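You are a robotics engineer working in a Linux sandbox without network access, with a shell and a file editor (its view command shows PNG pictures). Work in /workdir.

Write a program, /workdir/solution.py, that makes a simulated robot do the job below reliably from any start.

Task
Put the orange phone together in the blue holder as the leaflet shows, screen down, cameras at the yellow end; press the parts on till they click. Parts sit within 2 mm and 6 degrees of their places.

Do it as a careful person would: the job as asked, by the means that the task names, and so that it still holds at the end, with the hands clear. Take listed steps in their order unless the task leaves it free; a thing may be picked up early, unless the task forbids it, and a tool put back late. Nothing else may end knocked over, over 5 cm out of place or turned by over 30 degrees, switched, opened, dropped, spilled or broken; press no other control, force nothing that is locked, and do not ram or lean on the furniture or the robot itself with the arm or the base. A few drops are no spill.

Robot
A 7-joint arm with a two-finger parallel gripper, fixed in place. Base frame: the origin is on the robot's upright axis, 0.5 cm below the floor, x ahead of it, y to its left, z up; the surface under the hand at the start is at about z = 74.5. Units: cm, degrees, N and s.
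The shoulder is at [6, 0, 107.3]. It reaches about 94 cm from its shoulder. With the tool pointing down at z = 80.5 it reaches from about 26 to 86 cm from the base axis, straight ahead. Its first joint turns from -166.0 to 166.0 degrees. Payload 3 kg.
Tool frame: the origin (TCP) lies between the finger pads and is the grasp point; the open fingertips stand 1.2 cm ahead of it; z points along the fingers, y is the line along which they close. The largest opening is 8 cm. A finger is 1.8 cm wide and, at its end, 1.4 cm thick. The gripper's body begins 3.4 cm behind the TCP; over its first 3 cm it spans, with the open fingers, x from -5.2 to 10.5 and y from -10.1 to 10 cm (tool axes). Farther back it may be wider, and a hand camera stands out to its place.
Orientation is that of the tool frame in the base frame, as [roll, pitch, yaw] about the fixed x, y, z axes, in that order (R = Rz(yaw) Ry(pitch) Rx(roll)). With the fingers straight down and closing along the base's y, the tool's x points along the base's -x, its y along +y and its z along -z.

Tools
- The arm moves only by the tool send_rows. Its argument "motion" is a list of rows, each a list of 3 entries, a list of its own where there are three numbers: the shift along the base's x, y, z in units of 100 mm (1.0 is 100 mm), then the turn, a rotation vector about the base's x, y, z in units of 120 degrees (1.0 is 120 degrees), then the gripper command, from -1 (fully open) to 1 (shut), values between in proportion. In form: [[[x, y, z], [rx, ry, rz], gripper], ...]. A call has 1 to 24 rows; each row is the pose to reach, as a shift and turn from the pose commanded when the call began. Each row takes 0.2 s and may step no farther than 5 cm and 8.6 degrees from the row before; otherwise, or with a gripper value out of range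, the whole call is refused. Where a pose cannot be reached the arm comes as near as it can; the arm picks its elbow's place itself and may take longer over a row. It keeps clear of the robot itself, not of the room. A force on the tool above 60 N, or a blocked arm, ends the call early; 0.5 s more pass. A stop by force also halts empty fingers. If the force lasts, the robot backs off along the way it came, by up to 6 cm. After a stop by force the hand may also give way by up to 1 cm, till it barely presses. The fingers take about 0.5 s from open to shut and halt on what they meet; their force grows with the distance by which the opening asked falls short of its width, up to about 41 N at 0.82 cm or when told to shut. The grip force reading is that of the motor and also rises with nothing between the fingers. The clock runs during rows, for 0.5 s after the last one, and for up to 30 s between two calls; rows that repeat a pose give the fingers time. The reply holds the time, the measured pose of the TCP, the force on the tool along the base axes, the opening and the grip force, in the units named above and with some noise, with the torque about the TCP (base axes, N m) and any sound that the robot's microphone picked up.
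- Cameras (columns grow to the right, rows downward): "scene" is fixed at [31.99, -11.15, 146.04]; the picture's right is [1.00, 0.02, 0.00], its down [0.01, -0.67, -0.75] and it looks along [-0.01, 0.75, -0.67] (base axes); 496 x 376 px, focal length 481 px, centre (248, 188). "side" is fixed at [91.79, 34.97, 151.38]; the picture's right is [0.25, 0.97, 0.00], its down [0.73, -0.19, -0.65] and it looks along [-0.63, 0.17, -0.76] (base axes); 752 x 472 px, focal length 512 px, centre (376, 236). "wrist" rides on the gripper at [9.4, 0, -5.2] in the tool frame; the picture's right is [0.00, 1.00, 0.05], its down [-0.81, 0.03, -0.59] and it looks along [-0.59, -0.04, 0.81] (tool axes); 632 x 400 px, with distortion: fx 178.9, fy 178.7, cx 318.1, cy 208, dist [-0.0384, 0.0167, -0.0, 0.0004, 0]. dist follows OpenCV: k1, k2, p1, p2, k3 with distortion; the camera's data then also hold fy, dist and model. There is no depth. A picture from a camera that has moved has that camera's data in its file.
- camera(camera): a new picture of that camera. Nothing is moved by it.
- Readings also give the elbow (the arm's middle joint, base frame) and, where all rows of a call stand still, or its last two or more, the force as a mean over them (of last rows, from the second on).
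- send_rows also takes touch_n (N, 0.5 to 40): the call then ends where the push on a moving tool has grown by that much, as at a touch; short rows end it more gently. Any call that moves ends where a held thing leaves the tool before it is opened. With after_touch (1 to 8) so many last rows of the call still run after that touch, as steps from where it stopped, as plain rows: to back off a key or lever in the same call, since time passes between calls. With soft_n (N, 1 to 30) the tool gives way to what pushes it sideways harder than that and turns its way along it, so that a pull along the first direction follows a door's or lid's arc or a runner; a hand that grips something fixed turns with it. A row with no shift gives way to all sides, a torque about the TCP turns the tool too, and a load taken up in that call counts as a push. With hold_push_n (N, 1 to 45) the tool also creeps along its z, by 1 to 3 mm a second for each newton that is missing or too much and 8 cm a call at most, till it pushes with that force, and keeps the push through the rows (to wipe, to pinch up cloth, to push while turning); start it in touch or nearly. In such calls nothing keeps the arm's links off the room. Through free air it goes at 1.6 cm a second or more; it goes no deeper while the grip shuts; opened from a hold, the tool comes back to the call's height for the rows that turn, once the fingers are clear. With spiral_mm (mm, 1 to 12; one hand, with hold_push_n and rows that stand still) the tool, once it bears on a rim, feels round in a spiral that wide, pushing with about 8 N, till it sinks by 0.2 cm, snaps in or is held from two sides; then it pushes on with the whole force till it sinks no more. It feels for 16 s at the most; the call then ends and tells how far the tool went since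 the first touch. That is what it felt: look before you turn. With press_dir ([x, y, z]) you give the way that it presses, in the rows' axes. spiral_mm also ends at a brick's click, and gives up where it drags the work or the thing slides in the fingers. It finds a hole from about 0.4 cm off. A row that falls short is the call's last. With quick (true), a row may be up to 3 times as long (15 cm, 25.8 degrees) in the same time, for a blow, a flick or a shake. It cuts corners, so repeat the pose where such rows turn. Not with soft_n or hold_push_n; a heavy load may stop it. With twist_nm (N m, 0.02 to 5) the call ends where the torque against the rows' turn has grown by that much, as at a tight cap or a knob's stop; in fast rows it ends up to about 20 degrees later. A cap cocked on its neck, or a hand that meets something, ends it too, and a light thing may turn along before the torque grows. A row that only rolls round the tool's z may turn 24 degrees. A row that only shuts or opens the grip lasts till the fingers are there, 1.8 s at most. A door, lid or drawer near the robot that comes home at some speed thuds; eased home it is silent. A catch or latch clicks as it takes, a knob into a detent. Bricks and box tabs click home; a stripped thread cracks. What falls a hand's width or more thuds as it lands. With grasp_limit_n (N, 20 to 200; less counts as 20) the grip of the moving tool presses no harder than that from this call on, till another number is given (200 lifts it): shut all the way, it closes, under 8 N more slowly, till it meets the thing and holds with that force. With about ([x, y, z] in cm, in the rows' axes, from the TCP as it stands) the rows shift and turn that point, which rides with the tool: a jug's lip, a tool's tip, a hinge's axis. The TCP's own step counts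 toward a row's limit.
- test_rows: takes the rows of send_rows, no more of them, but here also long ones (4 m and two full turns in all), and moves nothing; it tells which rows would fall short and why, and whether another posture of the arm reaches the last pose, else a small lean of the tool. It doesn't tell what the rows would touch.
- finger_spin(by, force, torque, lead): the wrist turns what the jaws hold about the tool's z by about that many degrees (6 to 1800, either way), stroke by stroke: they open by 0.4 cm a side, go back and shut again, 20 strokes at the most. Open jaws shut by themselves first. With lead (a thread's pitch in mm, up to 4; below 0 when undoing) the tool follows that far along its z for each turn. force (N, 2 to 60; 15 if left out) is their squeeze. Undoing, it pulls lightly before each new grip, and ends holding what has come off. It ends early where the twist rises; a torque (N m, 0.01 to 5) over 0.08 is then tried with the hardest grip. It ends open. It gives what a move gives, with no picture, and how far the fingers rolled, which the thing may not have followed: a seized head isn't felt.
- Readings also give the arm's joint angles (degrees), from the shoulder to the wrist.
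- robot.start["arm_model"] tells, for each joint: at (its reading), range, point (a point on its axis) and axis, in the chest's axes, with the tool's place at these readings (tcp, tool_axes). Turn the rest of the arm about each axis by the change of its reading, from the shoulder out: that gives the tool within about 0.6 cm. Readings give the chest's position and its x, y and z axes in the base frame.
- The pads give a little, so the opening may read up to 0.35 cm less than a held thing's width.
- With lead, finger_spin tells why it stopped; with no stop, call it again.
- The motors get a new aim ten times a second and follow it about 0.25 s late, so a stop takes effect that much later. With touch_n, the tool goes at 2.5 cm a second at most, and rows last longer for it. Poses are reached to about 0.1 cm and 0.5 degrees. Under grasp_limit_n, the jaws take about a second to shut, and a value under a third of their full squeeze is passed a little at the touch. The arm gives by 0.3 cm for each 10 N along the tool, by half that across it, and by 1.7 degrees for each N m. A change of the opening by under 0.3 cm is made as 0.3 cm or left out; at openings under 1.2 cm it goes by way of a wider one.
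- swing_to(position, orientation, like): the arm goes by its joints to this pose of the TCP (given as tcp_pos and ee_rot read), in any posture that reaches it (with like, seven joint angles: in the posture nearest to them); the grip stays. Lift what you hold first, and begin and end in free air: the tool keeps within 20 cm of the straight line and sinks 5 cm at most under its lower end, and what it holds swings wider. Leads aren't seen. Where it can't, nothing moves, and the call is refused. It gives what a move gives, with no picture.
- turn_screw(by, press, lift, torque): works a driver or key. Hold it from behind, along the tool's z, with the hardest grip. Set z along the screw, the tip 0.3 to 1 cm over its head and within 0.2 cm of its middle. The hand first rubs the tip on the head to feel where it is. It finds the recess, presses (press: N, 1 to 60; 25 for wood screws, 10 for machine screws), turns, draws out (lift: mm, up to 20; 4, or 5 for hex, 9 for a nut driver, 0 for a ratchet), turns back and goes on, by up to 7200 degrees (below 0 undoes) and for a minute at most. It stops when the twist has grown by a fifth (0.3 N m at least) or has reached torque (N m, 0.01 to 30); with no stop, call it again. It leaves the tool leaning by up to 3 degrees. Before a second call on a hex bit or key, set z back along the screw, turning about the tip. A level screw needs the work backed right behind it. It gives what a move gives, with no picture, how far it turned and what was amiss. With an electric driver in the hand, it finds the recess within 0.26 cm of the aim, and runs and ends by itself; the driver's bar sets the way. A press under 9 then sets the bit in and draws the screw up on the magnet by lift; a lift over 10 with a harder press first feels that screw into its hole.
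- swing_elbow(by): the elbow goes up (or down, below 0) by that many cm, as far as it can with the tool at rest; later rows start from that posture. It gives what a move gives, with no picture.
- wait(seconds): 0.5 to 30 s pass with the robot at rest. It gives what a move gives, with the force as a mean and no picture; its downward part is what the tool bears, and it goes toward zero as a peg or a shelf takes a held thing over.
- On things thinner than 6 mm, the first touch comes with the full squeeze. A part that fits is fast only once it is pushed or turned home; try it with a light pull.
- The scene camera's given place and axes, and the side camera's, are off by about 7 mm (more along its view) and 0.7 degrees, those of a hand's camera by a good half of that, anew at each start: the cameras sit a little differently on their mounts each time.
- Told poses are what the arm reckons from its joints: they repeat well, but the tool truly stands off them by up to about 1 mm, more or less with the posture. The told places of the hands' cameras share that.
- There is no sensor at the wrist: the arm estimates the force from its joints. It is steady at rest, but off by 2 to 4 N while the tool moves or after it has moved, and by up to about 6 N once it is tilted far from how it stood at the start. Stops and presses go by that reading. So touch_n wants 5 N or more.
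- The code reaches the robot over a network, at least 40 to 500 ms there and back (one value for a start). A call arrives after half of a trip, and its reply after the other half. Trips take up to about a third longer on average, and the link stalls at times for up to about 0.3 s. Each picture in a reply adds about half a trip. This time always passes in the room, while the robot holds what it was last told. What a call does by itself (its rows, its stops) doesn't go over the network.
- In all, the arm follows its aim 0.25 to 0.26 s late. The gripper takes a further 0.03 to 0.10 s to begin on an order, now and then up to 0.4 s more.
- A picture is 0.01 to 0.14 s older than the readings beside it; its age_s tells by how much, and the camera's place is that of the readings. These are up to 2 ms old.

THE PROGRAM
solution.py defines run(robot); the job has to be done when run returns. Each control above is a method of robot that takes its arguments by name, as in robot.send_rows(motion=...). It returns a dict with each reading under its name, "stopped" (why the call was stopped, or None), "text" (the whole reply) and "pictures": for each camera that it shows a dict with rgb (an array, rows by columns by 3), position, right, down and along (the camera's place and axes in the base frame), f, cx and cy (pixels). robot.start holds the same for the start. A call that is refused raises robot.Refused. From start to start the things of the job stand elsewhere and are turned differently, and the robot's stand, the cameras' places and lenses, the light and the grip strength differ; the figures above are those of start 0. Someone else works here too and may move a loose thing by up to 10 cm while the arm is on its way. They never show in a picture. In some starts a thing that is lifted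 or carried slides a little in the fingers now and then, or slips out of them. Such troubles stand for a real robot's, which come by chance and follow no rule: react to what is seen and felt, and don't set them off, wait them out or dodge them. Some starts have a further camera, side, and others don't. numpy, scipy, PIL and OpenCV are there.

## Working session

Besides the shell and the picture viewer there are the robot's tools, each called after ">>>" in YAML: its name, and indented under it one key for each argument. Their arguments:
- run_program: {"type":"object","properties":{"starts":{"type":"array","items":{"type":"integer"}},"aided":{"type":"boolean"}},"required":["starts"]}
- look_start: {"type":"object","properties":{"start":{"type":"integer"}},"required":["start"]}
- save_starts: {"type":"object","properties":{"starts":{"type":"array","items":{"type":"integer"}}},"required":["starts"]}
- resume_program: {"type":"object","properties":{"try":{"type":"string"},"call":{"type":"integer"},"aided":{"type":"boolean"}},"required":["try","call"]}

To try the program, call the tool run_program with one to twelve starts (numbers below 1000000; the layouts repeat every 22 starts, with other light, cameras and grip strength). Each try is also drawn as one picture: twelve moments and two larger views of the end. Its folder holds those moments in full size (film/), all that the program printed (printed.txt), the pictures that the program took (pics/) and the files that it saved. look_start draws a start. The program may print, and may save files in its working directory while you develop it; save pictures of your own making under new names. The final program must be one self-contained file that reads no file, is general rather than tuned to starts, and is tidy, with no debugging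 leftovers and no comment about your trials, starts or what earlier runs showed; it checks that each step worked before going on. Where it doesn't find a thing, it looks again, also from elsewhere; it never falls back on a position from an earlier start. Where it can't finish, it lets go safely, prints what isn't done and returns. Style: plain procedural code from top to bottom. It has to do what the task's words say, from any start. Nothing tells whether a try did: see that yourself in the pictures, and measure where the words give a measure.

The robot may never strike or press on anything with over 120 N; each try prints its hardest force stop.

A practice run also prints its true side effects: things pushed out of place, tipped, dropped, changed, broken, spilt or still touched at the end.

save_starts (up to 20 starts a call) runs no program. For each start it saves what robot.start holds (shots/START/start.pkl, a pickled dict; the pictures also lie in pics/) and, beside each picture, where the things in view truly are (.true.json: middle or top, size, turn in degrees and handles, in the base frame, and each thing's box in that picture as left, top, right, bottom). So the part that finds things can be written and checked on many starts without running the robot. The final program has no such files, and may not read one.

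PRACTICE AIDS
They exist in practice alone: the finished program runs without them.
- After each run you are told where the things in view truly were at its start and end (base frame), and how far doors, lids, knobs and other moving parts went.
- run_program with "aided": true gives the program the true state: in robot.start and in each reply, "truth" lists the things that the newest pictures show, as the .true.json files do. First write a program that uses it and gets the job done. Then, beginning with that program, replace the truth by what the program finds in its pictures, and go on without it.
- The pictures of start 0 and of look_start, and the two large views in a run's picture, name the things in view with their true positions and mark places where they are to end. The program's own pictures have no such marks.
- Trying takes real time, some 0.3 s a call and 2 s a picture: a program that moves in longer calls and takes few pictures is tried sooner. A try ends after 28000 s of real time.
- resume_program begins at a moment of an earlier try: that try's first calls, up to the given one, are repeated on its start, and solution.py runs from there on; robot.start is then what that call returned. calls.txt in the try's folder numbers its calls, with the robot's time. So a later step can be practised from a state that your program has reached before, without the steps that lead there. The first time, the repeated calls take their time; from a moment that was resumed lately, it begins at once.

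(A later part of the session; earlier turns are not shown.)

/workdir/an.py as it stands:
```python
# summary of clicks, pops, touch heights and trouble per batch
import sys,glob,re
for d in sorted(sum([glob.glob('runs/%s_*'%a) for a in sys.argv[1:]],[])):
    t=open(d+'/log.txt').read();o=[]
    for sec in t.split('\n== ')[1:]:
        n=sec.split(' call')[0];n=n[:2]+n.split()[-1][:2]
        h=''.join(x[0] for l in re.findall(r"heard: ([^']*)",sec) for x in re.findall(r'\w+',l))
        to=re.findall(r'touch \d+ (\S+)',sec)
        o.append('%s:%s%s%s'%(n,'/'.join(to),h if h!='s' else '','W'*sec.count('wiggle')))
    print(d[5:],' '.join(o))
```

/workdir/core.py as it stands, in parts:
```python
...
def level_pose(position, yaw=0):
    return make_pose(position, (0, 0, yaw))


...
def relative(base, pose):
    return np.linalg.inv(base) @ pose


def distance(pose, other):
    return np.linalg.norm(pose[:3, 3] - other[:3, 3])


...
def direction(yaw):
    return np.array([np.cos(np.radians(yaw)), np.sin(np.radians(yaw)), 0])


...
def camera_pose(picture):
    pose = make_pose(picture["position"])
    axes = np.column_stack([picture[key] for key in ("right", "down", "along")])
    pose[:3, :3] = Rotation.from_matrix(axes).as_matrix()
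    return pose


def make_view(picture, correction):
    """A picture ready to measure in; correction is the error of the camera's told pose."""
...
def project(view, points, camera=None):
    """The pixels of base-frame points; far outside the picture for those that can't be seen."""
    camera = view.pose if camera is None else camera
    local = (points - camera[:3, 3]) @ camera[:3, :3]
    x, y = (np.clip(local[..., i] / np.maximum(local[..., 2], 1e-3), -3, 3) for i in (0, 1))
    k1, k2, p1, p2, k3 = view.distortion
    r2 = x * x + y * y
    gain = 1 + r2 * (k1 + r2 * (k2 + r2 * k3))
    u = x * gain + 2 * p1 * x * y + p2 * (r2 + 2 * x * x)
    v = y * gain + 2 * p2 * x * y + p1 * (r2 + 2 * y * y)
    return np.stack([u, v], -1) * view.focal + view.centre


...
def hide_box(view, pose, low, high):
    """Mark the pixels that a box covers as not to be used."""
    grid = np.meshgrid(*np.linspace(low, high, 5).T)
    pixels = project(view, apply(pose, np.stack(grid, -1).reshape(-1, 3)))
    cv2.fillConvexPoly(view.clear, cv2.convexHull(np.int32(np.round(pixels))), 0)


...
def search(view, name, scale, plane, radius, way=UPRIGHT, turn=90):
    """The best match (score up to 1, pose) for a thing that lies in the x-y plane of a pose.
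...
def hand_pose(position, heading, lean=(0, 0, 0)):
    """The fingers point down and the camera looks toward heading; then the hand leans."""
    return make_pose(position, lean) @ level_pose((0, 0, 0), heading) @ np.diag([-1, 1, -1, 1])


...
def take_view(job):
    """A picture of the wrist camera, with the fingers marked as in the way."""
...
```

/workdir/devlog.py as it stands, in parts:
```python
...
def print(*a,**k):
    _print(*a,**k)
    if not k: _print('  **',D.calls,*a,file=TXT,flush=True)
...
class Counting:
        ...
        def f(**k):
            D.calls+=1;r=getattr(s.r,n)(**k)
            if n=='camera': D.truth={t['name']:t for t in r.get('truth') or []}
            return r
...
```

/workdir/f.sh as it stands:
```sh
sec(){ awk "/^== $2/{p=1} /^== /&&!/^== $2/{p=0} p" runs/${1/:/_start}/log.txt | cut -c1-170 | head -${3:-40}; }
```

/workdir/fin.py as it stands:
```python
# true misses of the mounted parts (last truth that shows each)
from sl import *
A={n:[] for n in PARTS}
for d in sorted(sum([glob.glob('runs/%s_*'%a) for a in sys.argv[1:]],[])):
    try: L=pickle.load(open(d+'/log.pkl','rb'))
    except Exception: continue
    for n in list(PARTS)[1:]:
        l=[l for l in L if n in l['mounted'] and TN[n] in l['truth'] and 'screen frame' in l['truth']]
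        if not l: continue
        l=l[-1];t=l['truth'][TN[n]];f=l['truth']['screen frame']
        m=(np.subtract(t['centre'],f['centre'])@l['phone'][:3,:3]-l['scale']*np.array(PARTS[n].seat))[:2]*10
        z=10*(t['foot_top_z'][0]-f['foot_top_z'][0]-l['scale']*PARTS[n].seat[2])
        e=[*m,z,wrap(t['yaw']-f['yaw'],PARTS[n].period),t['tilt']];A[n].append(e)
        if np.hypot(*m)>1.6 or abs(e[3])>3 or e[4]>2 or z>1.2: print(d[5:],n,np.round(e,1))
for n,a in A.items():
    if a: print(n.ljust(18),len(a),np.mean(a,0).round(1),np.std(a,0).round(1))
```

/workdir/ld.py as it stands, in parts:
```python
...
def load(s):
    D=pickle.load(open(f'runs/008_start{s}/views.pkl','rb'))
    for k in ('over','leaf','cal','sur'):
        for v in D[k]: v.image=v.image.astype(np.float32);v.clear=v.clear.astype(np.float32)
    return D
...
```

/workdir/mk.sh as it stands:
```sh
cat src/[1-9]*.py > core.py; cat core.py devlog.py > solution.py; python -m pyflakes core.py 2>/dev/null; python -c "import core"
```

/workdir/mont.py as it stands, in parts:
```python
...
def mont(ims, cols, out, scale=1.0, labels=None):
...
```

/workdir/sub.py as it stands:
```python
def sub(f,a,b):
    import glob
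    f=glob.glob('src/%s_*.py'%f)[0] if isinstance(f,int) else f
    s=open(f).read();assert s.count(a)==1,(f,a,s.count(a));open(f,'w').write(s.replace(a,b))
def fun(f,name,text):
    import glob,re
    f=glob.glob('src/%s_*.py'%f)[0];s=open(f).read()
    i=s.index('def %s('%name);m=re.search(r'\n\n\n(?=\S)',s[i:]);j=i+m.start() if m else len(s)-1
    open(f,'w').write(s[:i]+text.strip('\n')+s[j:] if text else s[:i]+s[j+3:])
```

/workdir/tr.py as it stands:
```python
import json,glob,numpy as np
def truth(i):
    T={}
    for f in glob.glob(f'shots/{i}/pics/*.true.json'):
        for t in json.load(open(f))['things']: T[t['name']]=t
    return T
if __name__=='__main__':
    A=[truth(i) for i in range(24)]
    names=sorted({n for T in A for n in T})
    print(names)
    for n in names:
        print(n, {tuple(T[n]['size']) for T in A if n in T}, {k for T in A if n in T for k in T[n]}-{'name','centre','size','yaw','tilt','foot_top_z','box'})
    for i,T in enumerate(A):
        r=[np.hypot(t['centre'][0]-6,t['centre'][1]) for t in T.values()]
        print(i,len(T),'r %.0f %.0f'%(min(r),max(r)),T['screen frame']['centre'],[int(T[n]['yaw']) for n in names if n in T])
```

```bash
cd /workdir && python an.py 040 | cut -c1-330; ls runs/040_start74/pics; . ./f.sh; sec 040:66 flex 30; sec 040:66 battery 42 | cut -c1-130; sec 040:66 charging 20;  sec 040:69 battery 30
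```

```text
040_start66 scfr:0.5 chbo:0.5W mabo:0.4 flst:-0.3/-0.7/-0.5/-0.7 eaea:-0.2 memo:0.7 hesp:0.9 laca:-0.2 smca:-0.4 lolo:-0.1 vimo:-0.2 baba:0.1/-0.4/0.6/0.6/0.6/0.6/0.4/-0.3/-0.3/0.1/-0.0/-0.4/-0.4/-0.1/4.6/4.4spspspspsp chco:0.6ss bash:0.1 fire:-0.4 leco:0.8
040_start67 scfr:0.3 chbo:1.3 mabo:0.6 flst:-0.6/-0.6 eaea:-0.3 memo:0.9 hesp:0.9 laca:1.0 smca:1.0 lolo:1.1 vimo:0.2 baba:-0.2/-0.5/0.5 chco:0.6 bash:0.8 fire:-0.9 leco:0.5pss
040_start69 scfr:0.5 chbo:1.3 mabo:1.0 flst:-0.2/-0.3 eaea:0.6 memo:1.2 hesp:0.1 laca:0.2 smca:0.1 lolo:-0.1 vimo:0.0 baba:0.1/-0.0/0.7/0.7sps chco:0.8 bash:0.8 fire:-0.1 leco:0.9
040_start71 scfr:0.2 chbo:0.9 mabo:0.4 flst:-0.7/-0.6 eaea:-0.4 memo:0.6 hesp:-0.5 laca:0.9 smca:0.9 lolo:-0.4 vimo:-0.4 baba:0.1/-0.6/-0.4 chco:0.4 bash:0.3 fire:-0.7 leco:0.7
040_start74 
040_start75 scfr:0.2 chbo:1.1 mabo:0.7 flst:-0.4/-0.6 eaea:-0.3 memo:0.9 hesp:0.9 laca:-0.2 smca:-0.5 lolo:0.0 vimo:0.9 baba:0.3/-0.5/0.4 chco:0.6 bash:0.8 fire:0.6 leco:0.6
040_start77 scfr:0.2 chbo:1.2 mabo:0.6 flst:-0.5/-0.6 eaea:0.8 memo:0.6 hesp:-0.1 laca:1.1 smca:0.7 lolo:0.9 vimo:0.8 baba:0.2/-0.6/-0.7 chco:0.5 bash:0.6 fire:-0.5 leco:0.4
040_start79 scfr:0.1 chbo:0.0 mabo:-0.3 flst:-0.6/-0.8 eaea:0.7 memo:0.9 hesp:-0.2 laca:-0.3 smca:-0.3 lolo:1.0 vimo:0.9 baba:0.1/-0.4/-0.6 chco:-0.6 bash:0.7 fire:-0.6 leco:0.5
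040_start81 scfr:0.1 chbo:1.1 mabo:0.4 flst:-0.0/-0.5 eaea:1.2 memo:0.9 hesp:-0.1 laca:-0.1 smca:0.1 lolo:0.1 vimo:0.8 baba:0.4/-0.4/0.6 chco:0.6 bash:-0.4 fire:0.8 leco:-0.3
000_scene.json
000_scene.png
000_side.json
000_side.png
000_wrist.json
000_wrist.png
003_wrist.json
003_wrist.png
005_wrist.json
005_wrist.png
008_wrist.json
008_wrist.png
010_wrist.json
010_wrist.png
013_wrist.json
013_wrist.png
== flex strip call 248 t 422.0
  phone 37 -0.4 0.3 0.38 share 0.66
  loc 38  U0.94/0.77 D0.69/0.60 y0.58/0.52 (51.21 50.21 76.12) -68.5 tilt 0  
  take 264 off 0.1 0.2 0.1 open 1.18/1.17 lean 0 wrist -25
  hand 39  | 0.84 y0.7 r2.7 | 0.78 y0.4 r2.1 (35.41 65.11 78.69) -36.6 
  letgo 270 -0.2 0.3 0.4 [-0.5, 0.9, 4.9]
   gf [(1.78, 0.0), (1.78, 0.1)]
  touch 275 -0.3 lean 0
  push 281  10/-0:-0.4 18/-1:-0.5 22/1:-0.6 26/1:-0.6 30/-1:-0.6 1/-1:-0.3
  touch 285 -0.7 lean 0
  push 291  9/0:-0.5 16/1:-0.5 22/1:-0.6 26/-1:-0.6 28/-0:-0.7 2/-0:-0.4
  loc 40  U0.83/0.72 D0.39/0.29 y0.31/0.21 U~0.69/0.64 D~0.41/0.31 (35.22 64.88 77.23) -36.5 tilt 0 miss 0.1 -3.1 -0.3 -0.1 
  ** 296 flex strip: it lies beside its seat
  phone 41 -0.0 -0.3 0.01 share 0.57
  loc 42  U1.01/0.70 D0.40/0.31 y0.29/0.14 U~0.67/0.60 D~0.39/0.29 (35.35 65.06 77.24) -36.5 tilt 0 miss 0.2 -0.5 -0.1 -0.2 
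  nudge 312  3/-1:14.7 1/-1:4.8 0/-1:5.2 1/-2:5.4 1/-2:5.4 2/-2:4.1 1/-1:-0.4 -0/-1:15.5
  touch 315 -0.5 lean 0
  push 321  7/1:-0.7 15/0:-0.8 22/1:-0.9 25/1:-0.9 29/-1:-0.9 -1/1:-0.6
  touch 325 -0.7 lean 0
  push 330  14/-1:-0.8 22/1:-0.9 25/-1:-0.9 29/-1:-0.9 9/0:-0.7
  loc 43  U0.97/0.72 D0.41/0.31 y0.35/0.22 U~0.70/0.66 D~0.40/0.31 (35.42 65.14 77.24) -36.4 tilt 0 miss 0.2 0.5 -0.1 -0.0 
== battery call 641 t 911.0
  phone 72 0.3 0.1 0.10 share 0.54
  loc 73  U1.54/0.81 D0.43/0.42 (16.22 82.64 76.08) 158.0 tilt 0  
  take 657 off -0.5 0.1 0.2 open 5.40/5.48 lean 15 wrist 165
  letgo 662 -0.2 0.9 -0.3 [-0.2, 0.4, 0.6]
   gf [(6.59, 0.1), (6.59, 0.0)]
  phone 74 -0.3 -0.0 0.00 share 0.52
  loc 75  U1.48/0.75 D0.49/0.48 U~1.51/0.78 D~0.51/0.50 (31.00 48.94 74.45) -35.8 tilt 0  
  take 677 off 0.6 0.3 0.1 open 5.40/5.48 lean 0 wrist -9
  hand 76  | 0.62 y0.3 r0.1 | 0.55 y1.0 r0.6 (35.43 65.17 78.85) -36.5 
  letgo 686 -0.2 0.5 -0.2 [1.3, -1.5, 3.9]
   gf [(6.59, 0.0), (6.59, 0.0)]
  phone 77 0.2 -0.5 0.03 share 0.44
  seat battery: 1.50/0.77 -0.2 1.1 -0.8 -0.5
  touch 695 0.1 lean 0
  push 703  9/-0:-0.1 17/-0:-0.3 25/2:-0.3 32/0:-0.5 40/0:-0.6 45/1:-0.7 49/-0:-0.7 2/-0:0.2
  touch 707 -0.4 lean 0
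  push 715  9/-0:-0.6 16/-0:-0.7 21/3:-0.8 28/1:-0.9 38/-1:-1.0 43/-2:-1.1 49/-2:-1.1 2/-1:-0.3
  touch 719 0.6 lean 0
    ! 721 ['heard: snap'] (35.52 65.11 79.13) -126.2
    ! 723 ['heard: pop'] (35.51 65.10 79.19) -126.2
  push 723  9/-1:0.1 16/-1:-0.2 24/-1:-0.3 2/-2:0.4
  touch 726 0.6 lean 0
    ! 728 ['heard: snap'] (35.46 65.11 79.14) -126.5
    ! 730 ['heard: pop'] (35.44 65.10 79.19) -126.5
  push 730  8/-1:0.3 16/-1:-0.1 24/-1:-0.1 1/-1:0.4
  touch 733 0.6 lean 0
    ! 736 ['heard: snap'] (35.50 65.16 79.15) -126.0
    ! 738 ['heard: pop'] (35.47 65.17 79.20) -126.0
  push 738  8/-0:0.3 17/-0:0.2 24/-1:-0.0 32/-1:-0.0 2/-1:0.5
  touch 741 0.6 lean 0
    ! 743 ['heard: snap'] (35.43 65.12 79.14) -126.5
    ! 745 ['heard: pop'] (35.44 65.10 79.22) -126.5
  push 745  8/-2:0.3 15/-1:-0.1 23/0:-0.1 2/-1:0.7
  touch 748 0.4 lean 0
    ! 750 ['heard: snap'] (35.45 65.10 79.15) -126.0
    ! 752 ['heard: pop'] (35.42 65.11 79.20) -126.0
  push 752  9/0:0.2 17/0:-0.0 25/0:-0.0 2/-0:0.5
  touch 756 -0.3 lean 0
  push 765  10/-0:-0.5 18/-1:-0.7 26/0:-0.9 35/-1:-1.2 41/-1:-1.3 45/-3:-1.4 47/-1:-1.4 51/-3:-1.5 2/-1:-0.3
  touch 769 -0.3 lean 0
  push 777  11/-1:-0.5 19/-1:-0.7 27/1:-0.8 34/-1:-0.7 42/-1:-0.8 46/-1:-0.9 49/-1:-0.9 2/-1:0.0
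== charging coil call 874 t 1218.6
  phone 78 0.2 0.2 -0.19 share 0.51
  loc 79  U1.64/0.89 D0.41/0.37 (13.89 73.46 76.10) -12.5 tilt 0  
  take 887 off 0.2 0.3 -0.3 open 5.77/5.90 lean 0 wrist -6
  hand 80  | 0.93 y0.9 r0.2 | 0.90 y1.5 r0.3 (35.48 65.10 78.83) -36.3 
  letgo 896 -0.7 0.4 0.3 [0.8, 0.9, 5.2]
   gf [(6.99, 0.1), (6.99, 0.1)]
  phone 81 -0.1 0.1 0.01 share 0.48
  seat charging coil: 1.57/0.85 -0.3 0.0 1.5 0.1
    ! 905 ['heard: snap'] (35.54 65.16 79.35) -126.3
  touch 905 0.6 lean 0
    ! 907 ['heard: snap'] (35.50 65.09 79.21) -126.3
  push 909  6/-1:0.1 13/-2:-0.8 20/-0:-0.9 0/-1:0.7
== battery call 548 t 886.7
  phone 68 0.0 0.2 0.16 share 0.48
  loc 69  U1.54/0.82 D0.51/0.48 (29.55 79.38 74.94) -59.6 tilt 0  
  take 563 off 0.1 -0.6 -0.1 open 4.70/4.82 lean 18 wrist -43
  letgo 567 0.5 0.2 -0.1 [-0.5, 0.0, 3.7]
   gf [(5.8, 0.0), (5.8, 0.1)]
  phone 70 0.2 -0.1 0.04 share 0.46
  loc 71  U1.55/0.82 D0.59/0.57 (34.58 50.25 73.48) -51.4 tilt 0  
  take 582 off 0.2 -0.1 0.1 open 4.70/4.82 lean 0 wrist -22
  hand 72  | 0.67 y0.7 r0.2 | 0.71 y0.1 r0.3 (46.70 60.05 77.48) -51.6 
  letgo 592 -0.2 0.1 0.0 [-1.0, 0.2, 5.3]
   gf [(5.8, 0.0), (5.8, 0.0)]
  phone 73 -0.4 -0.4 0.28 share 0.37
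  seat battery: 1.48/0.75 0.0 0.7 0.0 -0.3
  touch 601 0.1 lean 0
  push 610  8/-1:-0.1 16/1:-0.4 24/0:-0.5 34/-3:-0.6 40/-1:-0.7 44/0:-0.7 47/1:-0.8 50/0:-0.8 2/-1:0.2
  touch 614 -0.0 lean 1
  push 624  10/-0:-0.4 17/2:-0.5 24/1:-0.6 34/-1:-0.7 36/2:-0.8 45/-1:-0.9 47/-1:-0.9 48/1:-0.9 56/-3:-1.0 3/-0:0.1
  touch 628 0.7 lean 0
    ! 631 ['heard: snap'] (46.69 60.04 77.75) -141.1
    ! 633 ['heard: pop'] (46.70 60.06 77.83) -141.2
  push 633  9/-1:0.5 17/2:0.4 24/0:-0.1 31/-0:-0.1 4/-1:0.7
  touch 636 0.7 lean 0
    ! 640 ['heard: snap'] (46.66 60.06 77.68) -141.2
  push 642  10/0:0.5 17/4:0.1 26/2:0.0 32/2:-0.8 40/1:-0.8 4/1:0.4
  ** 643 re-pressed battery 0
```

```bash
cd /workdir && cat ld.py mont.py; python - <<'E'
from sl import *
F=sorted(glob.glob('runs/040_start74/pics/*.png'))
mont([cv2.resize(cv2.imread(f),(480,320)) for f in F],3,'v/a.png',1,[f.split('/')[-1] for f in F])
E
```

```text
import pickle,numpy as np,cv2
from core import *
from mont import mont
from tr import truth
def load(s):
    D=pickle.load(open(f'runs/008_start{s}/views.pkl','rb'))
    for k in ('over','leaf','cal','sur'):
        for v in D[k]: v.image=v.image.astype(np.float32);v.clear=v.clear.astype(np.float32)
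    return D
def bgr(v): return np.clip(v.image[:,:,::-1],0,255).astype(np.uint8).copy()
def ortho(v,P,w,h,res,z=0):
    a=(np.arange(int(w/res))+.5)*res-w/2;b=-((np.arange(int(h/res))+.5)*res-h/2)
    G=np.stack(list(np.meshgrid(a,b))+[np.full((len(b),len(a)),z)],-1)
    return np.clip(sample(v.image,project(v,apply(P,G)),cv2.INTER_CUBIC)[:,:,::-1],0,255).astype(np.uint8).copy()
TN={'screen frame':'screen frame','charge board':'blue charge board','main board':'green main board','flex strip':'orange flex strip','earpiece':'black earpiece','memory module':'silver memory module','heat spreader':'copper heat spreader','small camera':'small gold camera','large camera':'large black camera','loudspeaker':'white loudspeaker','vibration motor':'round vibration motor','battery':'yellow-edged battery','charging coil':'charging coil','back shell':'orange back shell','fingerprint reader':'round fingerprint reader','lens cover':'lens cover'}
S8=(2,6,10,12,15,19,20,21)
import cv2, numpy as np, sys
def mont(ims, cols, out, scale=1.0, labels=None):
    ims=[cv2.imread(i) if isinstance(i,str) else i for i in ims]
    h=max(i.shape[0] for i in ims); w=max(i.shape[1] for i in ims)
    rows=(len(ims)+cols-1)//cols
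    M=np.zeros((rows*h,cols*w,3),np.uint8)
    for k,i in enumerate(ims):
        if i.ndim==2: i=cv2.cvtColor(i,cv2.COLOR_GRAY2BGR)
        r,c=divmod(k,cols); M[r*h:r*h+i.shape[0],c*w:c*w+i.shape[1]]=i
    if scale!=1: M=cv2.resize(M,None,fx=scale,fy=scale,interpolation=cv2.INTER_CUBIC if scale>1 else cv2.INTER_AREA)
    if labels:
        for k,l in enumerate(labels):
            r,c=divmod(k,cols); cv2.putText(M,str(l),(int(c*w*scale)+3,int(r*h*scale)+14),0,0.45,(0,255,255),1)
    cv2.imwrite(out,M)
```

View /workdir/v/a.png

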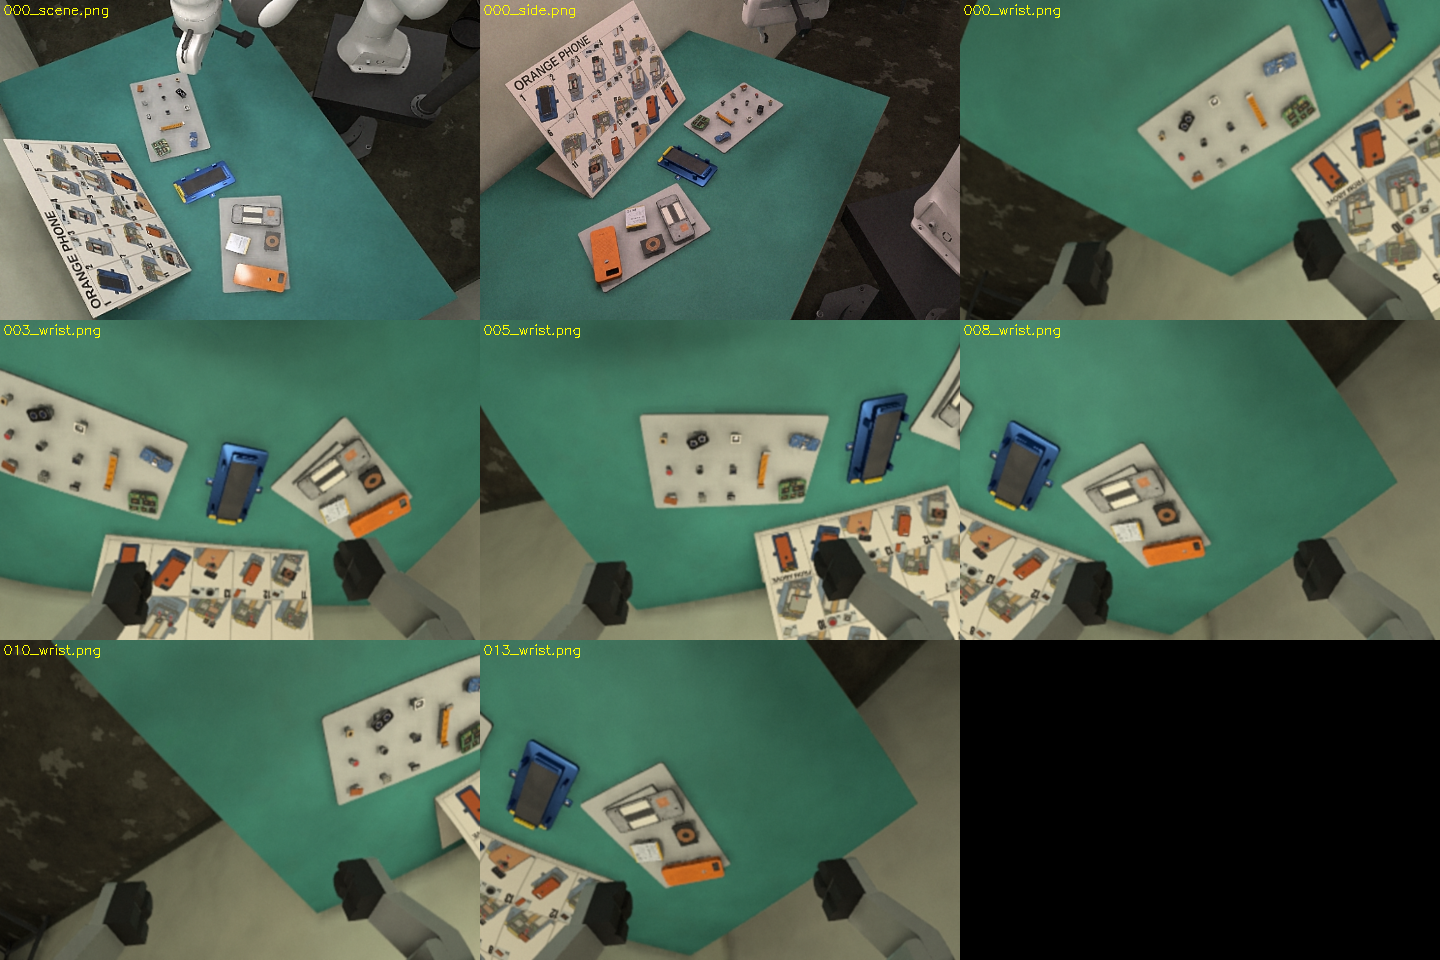

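```bash
cd /workdir && sed -n 44,52p src/1_head.py; cat > t28.py <<'E'
from sl import *
import json
from multiprocessing import Pool
cv2.setNumThreads(1)
def pic(f):
    j=json.load(open(f[:-3]+'json'));j['rgb']=cv2.imread(f)[:,:,::-1];return j
def one(d):
    F=sorted(glob.glob(d+'/pics/*wrist.png'),key=lambda f:int(f.split('/')[-1].split('_')[0]));v=make_view(pic(F[1]),np.eye(4))
    h=np.degrees(np.arctan2(v.pose[1,3],v.pose[0,3]-6));A=level_pose(np.array([6,0,76.54])+65*direction(h));o=d[5:]
    s0,P0=search(v,'holder',1,A,30);o+=' %.2f |'%s0
    px=v.image.reshape(-1,3);p=px.min(1);v.image*=170/np.median(px[p>=np.percentile(p,92)],0)
    r=[search(v,'holder',s,A,30) for s in (.94,1,1.06)];o+=''.join(' %.2f'%x[0] for x in r);P=max(r,key=first)[1]
    hide_box(v,P,(-3,-7,0),(3,7,0));o+=' false %.2f'%max(search(v,'holder',s,A,30)[0] for s in (.94,1.06))
    return o+' d%.1f'%distance(P,P0)
if __name__=='__main__': print('\n'.join(Pool(2).map(one,sorted(glob.glob('runs/040*')+glob.glob('runs/035*')+glob.glob('runs/030*')))))
E
time python t28.py
```

```text
DRAWINGS = {
    "holder": (
        Patch(0, 0, 8.7, 17.8, 0.8, -1.5, BLUE, 0.6, False),
        Patch(0, 8.25, 7.6, 0.9, 0.2, -1.5, YELLOW, sharp=False),
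        disc(-4.78, 0, 0.76, -1.78, WHITE),
        disc(4.78, 0, 0.76, -1.78, WHITE),
        Patch(0, 0, 4.48, 12.8, 0.3, 0, DARK),
        Patch(0, 7.2, 4.0, 0.7, 0, 0.5, YELLOW, sharp=False)),
    "screen frame": (
030_start27 0.66 | 0.72 0.66 0.61 false 0.45 d0.2
030_start29 0.67 | 0.59 0.67 0.68 false 0.46 d0.4
030_start30 0.64 | 0.68 0.65 0.59 false 0.44 d0.1
030_start33 0.70 | 0.64 0.71 0.70 false 0.47 d0.0
030_start36 0.64 | 0.70 0.64 0.57 false 0.48 d0.1
030_start38 0.64 | 0.67 0.64 0.58 false 0.41 d0.3
030_start39 0.68 | 0.72 0.69 0.63 false 0.42 d0.5
030_start40 0.67 | 0.67 0.67 0.65 false 0.46 d0.3
030_start43 0.67 | 0.69 0.69 0.67 false 0.47 d1.1
030_start45 0.70 | 0.72 0.70 0.66 false 0.49 d0.2
035_start46 0.65 | 0.57 0.66 0.67 false 0.46 d0.2
035_start48 0.66 | 0.72 0.67 0.59 false 0.45 d0.3
035_start50 0.67 | 0.64 0.67 0.68 false 0.43 d0.5
035_start51 0.64 | 0.57 0.64 0.67 false 0.48 d0.1
035_start54 0.67 | 0.68 0.67 0.64 false 0.38 d0.8
035_start56 0.65 | 0.67 0.65 0.62 false 0.44 d0.2
035_start58 0.65 | 0.70 0.65 0.57 false 0.44 d0.3
035_start63 0.60 | 0.67 0.61 0.57 false 0.46 d0.3
035_start64 0.63 | 0.59 0.64 0.66 false 0.45 d0.5
040_start66 0.64 | 0.59 0.64 0.65 false 0.46 d0.7
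040_start67 0.69 | 0.70 0.69 0.66 false 0.44 d0.1
040_start69 0.62 | 0.66 0.62 0.58 false 0.44 d0.4
040_start71 0.65 | 0.70 0.65 0.60 false 0.46 d0.2
040_start74 0.64 | 0.68 0.67 0.62 false 0.41 d0.8
040_start75 0.63 | 0.60 0.63 0.63 false 0.39 d0.9
040_start77 0.71 | 0.63 0.72 0.73 false 0.44 d0.4
040_start79 0.67 | 0.67 0.67 0.66 false 0.41 d0.0
040_start81 0.63 | 0.63 0.64 0.62 false 0.43 d0.0
real	0m58.172s
user	1m31.856s
sys	0m9.304s
```

```bash
cd /workdir && cat > t29.py <<'E'
from t28 import *
ims=[]
for d in sorted(glob.glob('runs/040*')+glob.glob('runs/035*')+glob.glob('runs/030*')):
    F=sorted(glob.glob(d+'/pics/*wrist.png'),key=lambda f:int(f.split('/')[-1].split('_')[0]));p=pic(F[1]);C=camera_pose(p)
    h=np.degrees(np.arctan2(C[1,3],C[0,3]-6));T=hand_pose(np.array([6,0,102.3])+50*direction(h),h)
    j=SimpleNamespace(robot=SimpleNamespace(camera=lambda camera:dict(text='',pictures=dict(wrist=p))),correction=np.eye(4),white_balance=1,reading=dict(opening=8),pose=T,clicks=0,catches=0)
    v=take_view(j);r=relative(T,C);A=level_pose(np.array([6,0,76.54])+65*direction(h))
    print(d[14:],r[:3,3].round(1),r[:3,2].round(2),'%.2f'%v.clear.mean(),end=' | ')
    if d[-2:] in('74','66'): ims.append(np.uint8(bgr(v)*(.4+.6*v.clear[...,None])));print(search(v,'holder',1,A,30)[0])
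mont(ims,2,'v/a.png')
E
python t29.py
```

```text
27 [ 9.5  0.  -4.9] [-0.62 -0.01  0.79] 0.71 | 29 [ 9.3  0.  -4.9] [-0.58  0.01  0.82] 0.68 | 30 [ 9.3  0.  -4.8] [-0.63  0.04  0.78] 0.67 | 33 [ 9.2 -0.  -4.7] [-0.61 -0.05  0.79] 0.76 | 36 [ 9.5 -0.  -5.2] [-0.5  -0.02  0.87] 0.73 | 38 [ 8.4  0.  -4.8] [-0.49 -0.06  0.87] 0.72 | 39 [ 9.3 -0.  -4.8] [-0.54  0.04  0.84] 0.80 | 40 [ 8.6 -0.  -5. ] [-0.54 -0.04  0.84] 0.67 | 43 [ 9.6 -0.  -5.2] [-0.55  0.05  0.84] 0.75 | 45 [ 9.5  0.  -5.1] [-0.53  0.    0.85] 0.70 | 46 [ 8.7  0.  -4.7] [-0.6  -0.06  0.8 ] 0.72 | 48 [ 9.3 -0.  -5.1] [-0.62 -0.02  0.78] 0.68 | 50 [ 8.9  0.  -4.7] [-0.54 -0.03  0.84] 0.79 | 51 [ 8.6 -0.  -5.1] [-0.57 -0.06  0.82] 0.68 | 54 [ 9.2 -0.  -4.7] [-0.54 -0.05  0.84] 0.80 | 56 [ 8.7  0.  -4.9] [-0.61  0.04  0.79] 0.69 | 58 [ 8.6  0.  -5. ] [-0.57  0.07  0.82] 0.69 | 63 [ 9.1  0.  -5.1] [-0.52  0.02  0.86] 0.75 | 64 [ 8.9  0.  -4.8] [-0.6  -0.06  0.8 ] 0.69 | 66 [ 9.1 -0.  -4.8] [-0.56  0.01  0.83] 0.75 | 0.64098954
67 [ 8.6 -0.  -4.7] [-0.53 -0.04  0.85] 0.80 | 69 [ 9.7 -0.  -5.3] [-0.51  0.    0.86] 0.76 | 71 [ 9.1  0.  -5.2] [-0.59  0.    0.81] 0.68 | 74 [ 8.5  0.  -4.8] [-0.6   0.07  0.8 ] 0.07 | 0
75 [ 9.4 -0.  -4.7] [-0.63 -0.03  0.78] 0.73 | 77 [ 9.  -0.  -4.6] [-0.52 -0.04  0.85] 0.77 | 79 [ 8.9  0.  -5.2] [-0.58  0.05  0.81] 0.69 | 81 [ 8.9 -0.  -5. ] [-0.59  0.02  0.81] 0.74 | 
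```

View /workdir/v/a.png

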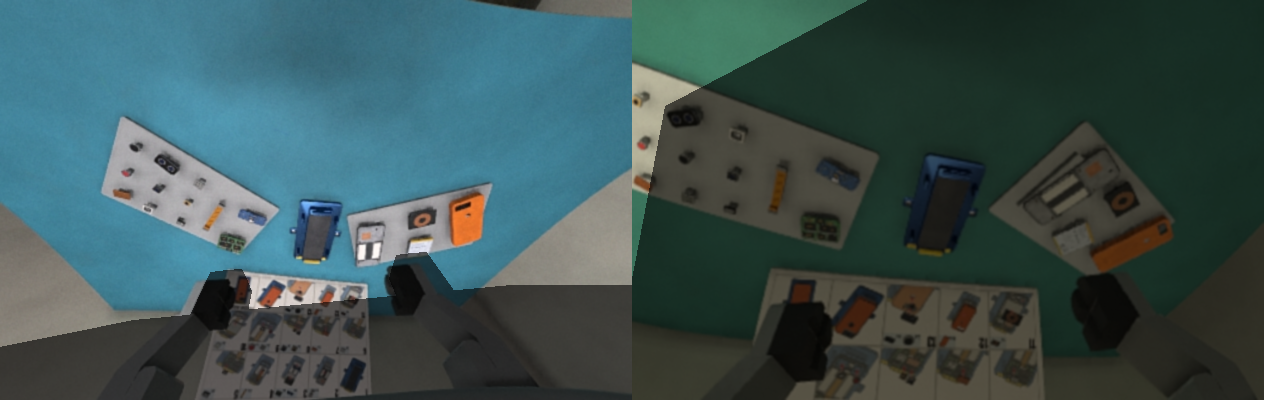

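```bash
cd /workdir && python - <<'E'
import json,glob,numpy as np,cv2
R={}
for f in glob.glob('runs/*/pics/000_*.json')+glob.glob('shots/*/pics/000_*.json'):
    if 'true' in f: continue
    j=json.load(open(f));cam=f.split('_')[-1][:-5];s=cv2.imread(f[:-4]+'png').shape[:2]
    R[(cam,round(j['f']),s,j.get('model'),tuple(np.round(j.get('dist',[]),3).tolist()))]=f.split('/')[1]
print(set((k[0],k[3],len(k[4])) for k in R),len(R))
for k in sorted(R,key=lambda k:k[:2]):
    if not k[4]: continue
    k1,k2,_,_,k3=k[4];r=np.linspace(0,4.25,426);g=r*(1+r*r*(k1+r*r*(k2+r*r*k3)));c=np.hypot(*k[2])/2/k[1]
    fold=r[np.argmax(np.diff(g)<0)] if (np.diff(g)<0).any() else 0
    if fold: print(k[0],k[1],k[2],k[4],R[k],'corner %.2f fold %.2f'%(c,fold))
print(sorted(set((k[1],k[2]) for k in R if k[0]=='wrist')))
E
```

```text
{('side', None, 0), ('scene', None, 0), ('wrist', 'radial', 5)} 128
wrist 180 (400, 632) (-0.035, 0.0, 0.0, 0.002, 0.0) 040_start79 corner 2.08 fold 3.09
wrist 297 (400, 632) (-0.066, -0.007, 0.001, 0.001, 0.0) 040_start74 corner 1.26 fold 1.79
[(145, (400, 632)), (149, (400, 632)), (150, (400, 632)), (151, (400, 632)), (156, (400, 632)), (158, (400, 632)), (159, (400, 632)), (168, (400, 632)), (169, (400, 632)), (170, (400, 632)), (172, (400, 632)), (173, (400, 632)), (174, (400, 632)), (176, (400, 632)), (178, (400, 632)), (179, (400, 632)), (180, (400, 632)), (181, (400, 632)), (182, (400, 632)), (184, (400, 632)), (185, (400, 632)), (187, (400, 632)), (189, (400, 632)), (193, (400, 632)), (195, (400, 632)), (198, (400, 632)), (199, (400, 632)), (202, (400, 632)), (204, (400, 632)), (207, (400, 632)), (208, (400, 632)), (209, (400, 632)), (211, (400, 632)), (217, (400, 632)), (223, (400, 632)), (231, (400, 632)), (297, (400, 632))]
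```

```bash
cd /workdir && python - <<'E'
from sub import *
sub(4,'''    r2 = x * x + y * y
''','''    corner = 1.7 * np.sum((view.centre / view.focal) ** 2)      # the lens model ends there
    r2 = np.minimum(x * x + y * y, corner)
''')
E
sh mk.sh; python t29.py | tr '|' '\n' | grep -A1 -E '^ ?(74|79)'; python fin.py 030 | tail -15; . ./f.sh; for d in runs/035* runs/040*; do r=${d#runs/}; r=${r/_start/:}; echo -n "$r "; sec $r battery 60 | grep -E 'seat|hand|pop' | head -3| sed -E 's/.*\| [0-9.]+ (y[-0-9.]+).*/\1/; s/seat battery: [0-9./]+//; s/.*pop.*/POP/' | tr '\n' ' '; echo; done; sec 040:67 lens
```

```text
 74 [ 8.5  0.  -4.8] [-0.6   0.07  0.8 ] 0.74 
 0.64291036
--
 79 [ 8.9  0.  -5.2] [-0.58  0.05  0.81] 0.69 
 81 [ 8.9 -0.  -5. ] [-0.59  0.02  0.81] 0.74 
030_start40 large camera [ 0.8 -0.8  0.4 -7.   0. ]
charge board       8 [ 0.1  0.  -0.4  0.1  0. ] [0.4 0.3 0.3 0.3 0. ]
main board         8 [ 0.2 -0.2 -0.4  0.   0. ] [0.3 0.3 0.3 0.  0. ]
flex strip         8 [ 0.2  0.2 -0.4  0.1  0. ] [0.5 0.3 0.3 0.3 0. ]
earpiece           8 [-0.1 -0.3  0.2  0.1  0. ] [0.3 0.3 0.3 0.3 0. ]
memory module      8 [ 0.1 -0.2  0.2  0.1  0. ] [0.5 0.3 0.3 0.6 0. ]
heat spreader      8 [ 0.3 -0.2  0.2  0.2  0. ] [0.4 0.4 0.3 0.7 0. ]
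large camera       8 [ 0.6 -0.4  0.2 -0.5  0. ] [0.3 0.3 0.3 2.8 0. ]
small camera       8 [ 0.1 -0.5  0.2  0.2  0. ] [0.5 0.3 0.3 1.  0. ]
loudspeaker        8 [-0.2  0.1  0.2  0.4  0. ] [0.5 0.4 0.3 0.5 0. ]
vibration motor    8 [0.2 0.4 0.2 0.  0. ] [0.4 0.3 0.3 0.  0. ]
battery            8 [-0.  -0.1 -0.4  0.   0. ] [0.4 0.4 0.3 0.5 0. ]
charging coil      8 [-0.1 -0.2 -0.1  0.1  0. ] [0.3 0.3 0.6 0.6 0. ]
back shell         8 [-0.  -0.  -0.4  0.1  0. ] [0.  0.  0.4 0.3 0. ]
fingerprint reader 8 [-0.1 -0.9 -0.2  0.   0. ] [0.4 0.3 0.4 0.  0. ]
035:46 y1.2    -0.1 0.3 -0.4 -0.3 
035:48 y0.3    0.1 0.5 -0.3 -0.4 
035:50 y0.6    0.3 0.4 0.0 -0.3 
035:51 y1.0    0.0 0.6 -0.5 0.3    0.2 0.3 -0.6 0.3 
035:54 y0.5    -0.0 0.6 -0.4 1.0 POP 
035:56 y0.3    0.2 0.4 -0.1 0.2 
035:58 y-0.3    0.1 0.3 -0.3 -0.2 
035:63 y-0.1    -0.1 0.5 -0.4 0.1 
035:64 y0.2    0.0 0.5 -0.7 -0.4 
040:66 y1.0    -0.2 1.1 -0.8 -0.5 POP 
040:67 y0.2    -0.3 0.5 -0.4 -0.7 
040:69 y0.1    0.0 0.7 0.0 -0.3 POP 
040:71 y0.4    0.0 0.5 -0.6 0.2 
040:74 
040:75 y0.1    -0.0 0.3 -0.7 0.5 
040:77 y0.2    0.3 0.7 -0.8 0.6 
040:79 y0.2    -0.1 0.7 -0.5 0.3 
040:81 y0.4    -0.2 0.2 -0.5 0.2 
== lens cover call 741 t 1147.0
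  phone 86 0.1 0.1 -0.23 share 0.46
  loc 87  U1.55/0.87 D0.49/0.41 x0.46/0.38 y0.32/0.24 (55.60 51.41 74.84) -63.9 tilt 0  
  take 755 off 0.4 -0.0 -0.1 open 3.40/3.56 lean 0 wrist -20
  hand 88  | 0.89 y0.9 r-0.1 | 0.91 y0.1 r-0.5 (70.95 22.92 77.90) -89.0 
    ! 764 ['heard: pop'] (70.90 22.87 78.45) -178.9
    ! 765 ['heard: snap'] (70.91 22.88 78.46) -178.9
  letgo 766 -0.5 0.7 0.8 [-0.9, 0.3, 3.0]
   gf [(4.3, 0.0), (4.3, 0.0)]
  touch 771 0.5 lean 0
    ! 774 ['heard: snap'] (70.84 22.90 78.43) -178.9
  push 776  8/0:0.4 16/0:0.0 23/1:-0.9 32/-0:-1.0 -0/-0:-0.2
cpu 106.969866613
```

>>> save_starts:
  starts: [1000,1001,1002,1003,1004,1005,1006,1007,1008,1009,1010,1011,1012,1013,1014,1015,1016,1017,1018,1019]

```text
shots/1000: start.pkl, pics/000_scene.true.json, pics/000_wrist.true.json, pics/000_side.true.json
shots/1001: start.pkl, pics/000_scene.true.json, pics/000_wrist.true.json, pics/000_side.true.json
shots/1002: start.pkl, pics/000_scene.true.json, pics/000_wrist.true.json, pics/000_side.true.json
shots/1003: start.pkl, pics/000_scene.true.json, pics/000_wrist.true.json, pics/000_side.true.json
shots/1004: start.pkl, pics/000_scene.true.json, pics/000_wrist.true.json, pics/000_side.true.json
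shots/1005: start.pkl, pics/000_scene.true.json, pics/000_wrist.true.json, pics/000_side.true.json
shots/1006: start.pkl, pics/000_scene.true.json, pics/000_wrist.true.json, pics/000_side.true.json
shots/1007: start.pkl, pics/000_scene.true.json, pics/000_wrist.true.json, pics/000_side.true.json
shots/1008: start.pkl, pics/000_scene.true.json, pics/000_wrist.true.json, pics/000_side.true.json
shots/1009: start.pkl, pics/000_scene.true.json, pics/000_wrist.true.json, pics/000_side.true.json
shots/1010: start.pkl, pics/000_scene.true.json, pics/000_wrist.true.json, pics/000_side.true.json
shots/1011: start.pkl, pics/000_scene.true.json, pics/000_wrist.true.json, pics/000_side.true.json
shots/1012: start.pkl, pics/000_scene.true.json, pics/000_wrist.true.json, pics/000_side.true.json
shots/1013: start.pkl, pics/000_scene.true.json, pics/000_wrist.true.json, pics/000_side.true.json
shots/1014: start.pkl, pics/000_scene.true.json, pics/000_wrist.true.json, pics/000_side.true.json
shots/1015: start.pkl, pics/000_scene.true.json, pics/000_wrist.true.json, pics/000_side.true.json
shots/1016: start.pkl, pics/000_scene.true.json, pics/000_wrist.true.json, pics/000_side.true.json
shots/1017: start.pkl, pics/000_scene.true.json, pics/000_wrist.true.json, pics/000_side.true.json
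shots/1018: start.pkl, pics/000_scene.true.json, pics/000_wrist.true.json, pics/000_side.true.json
shots/1019: start.pkl, pics/000_scene.true.json, pics/000_wrist.true.json, pics/000_side.true.json
```

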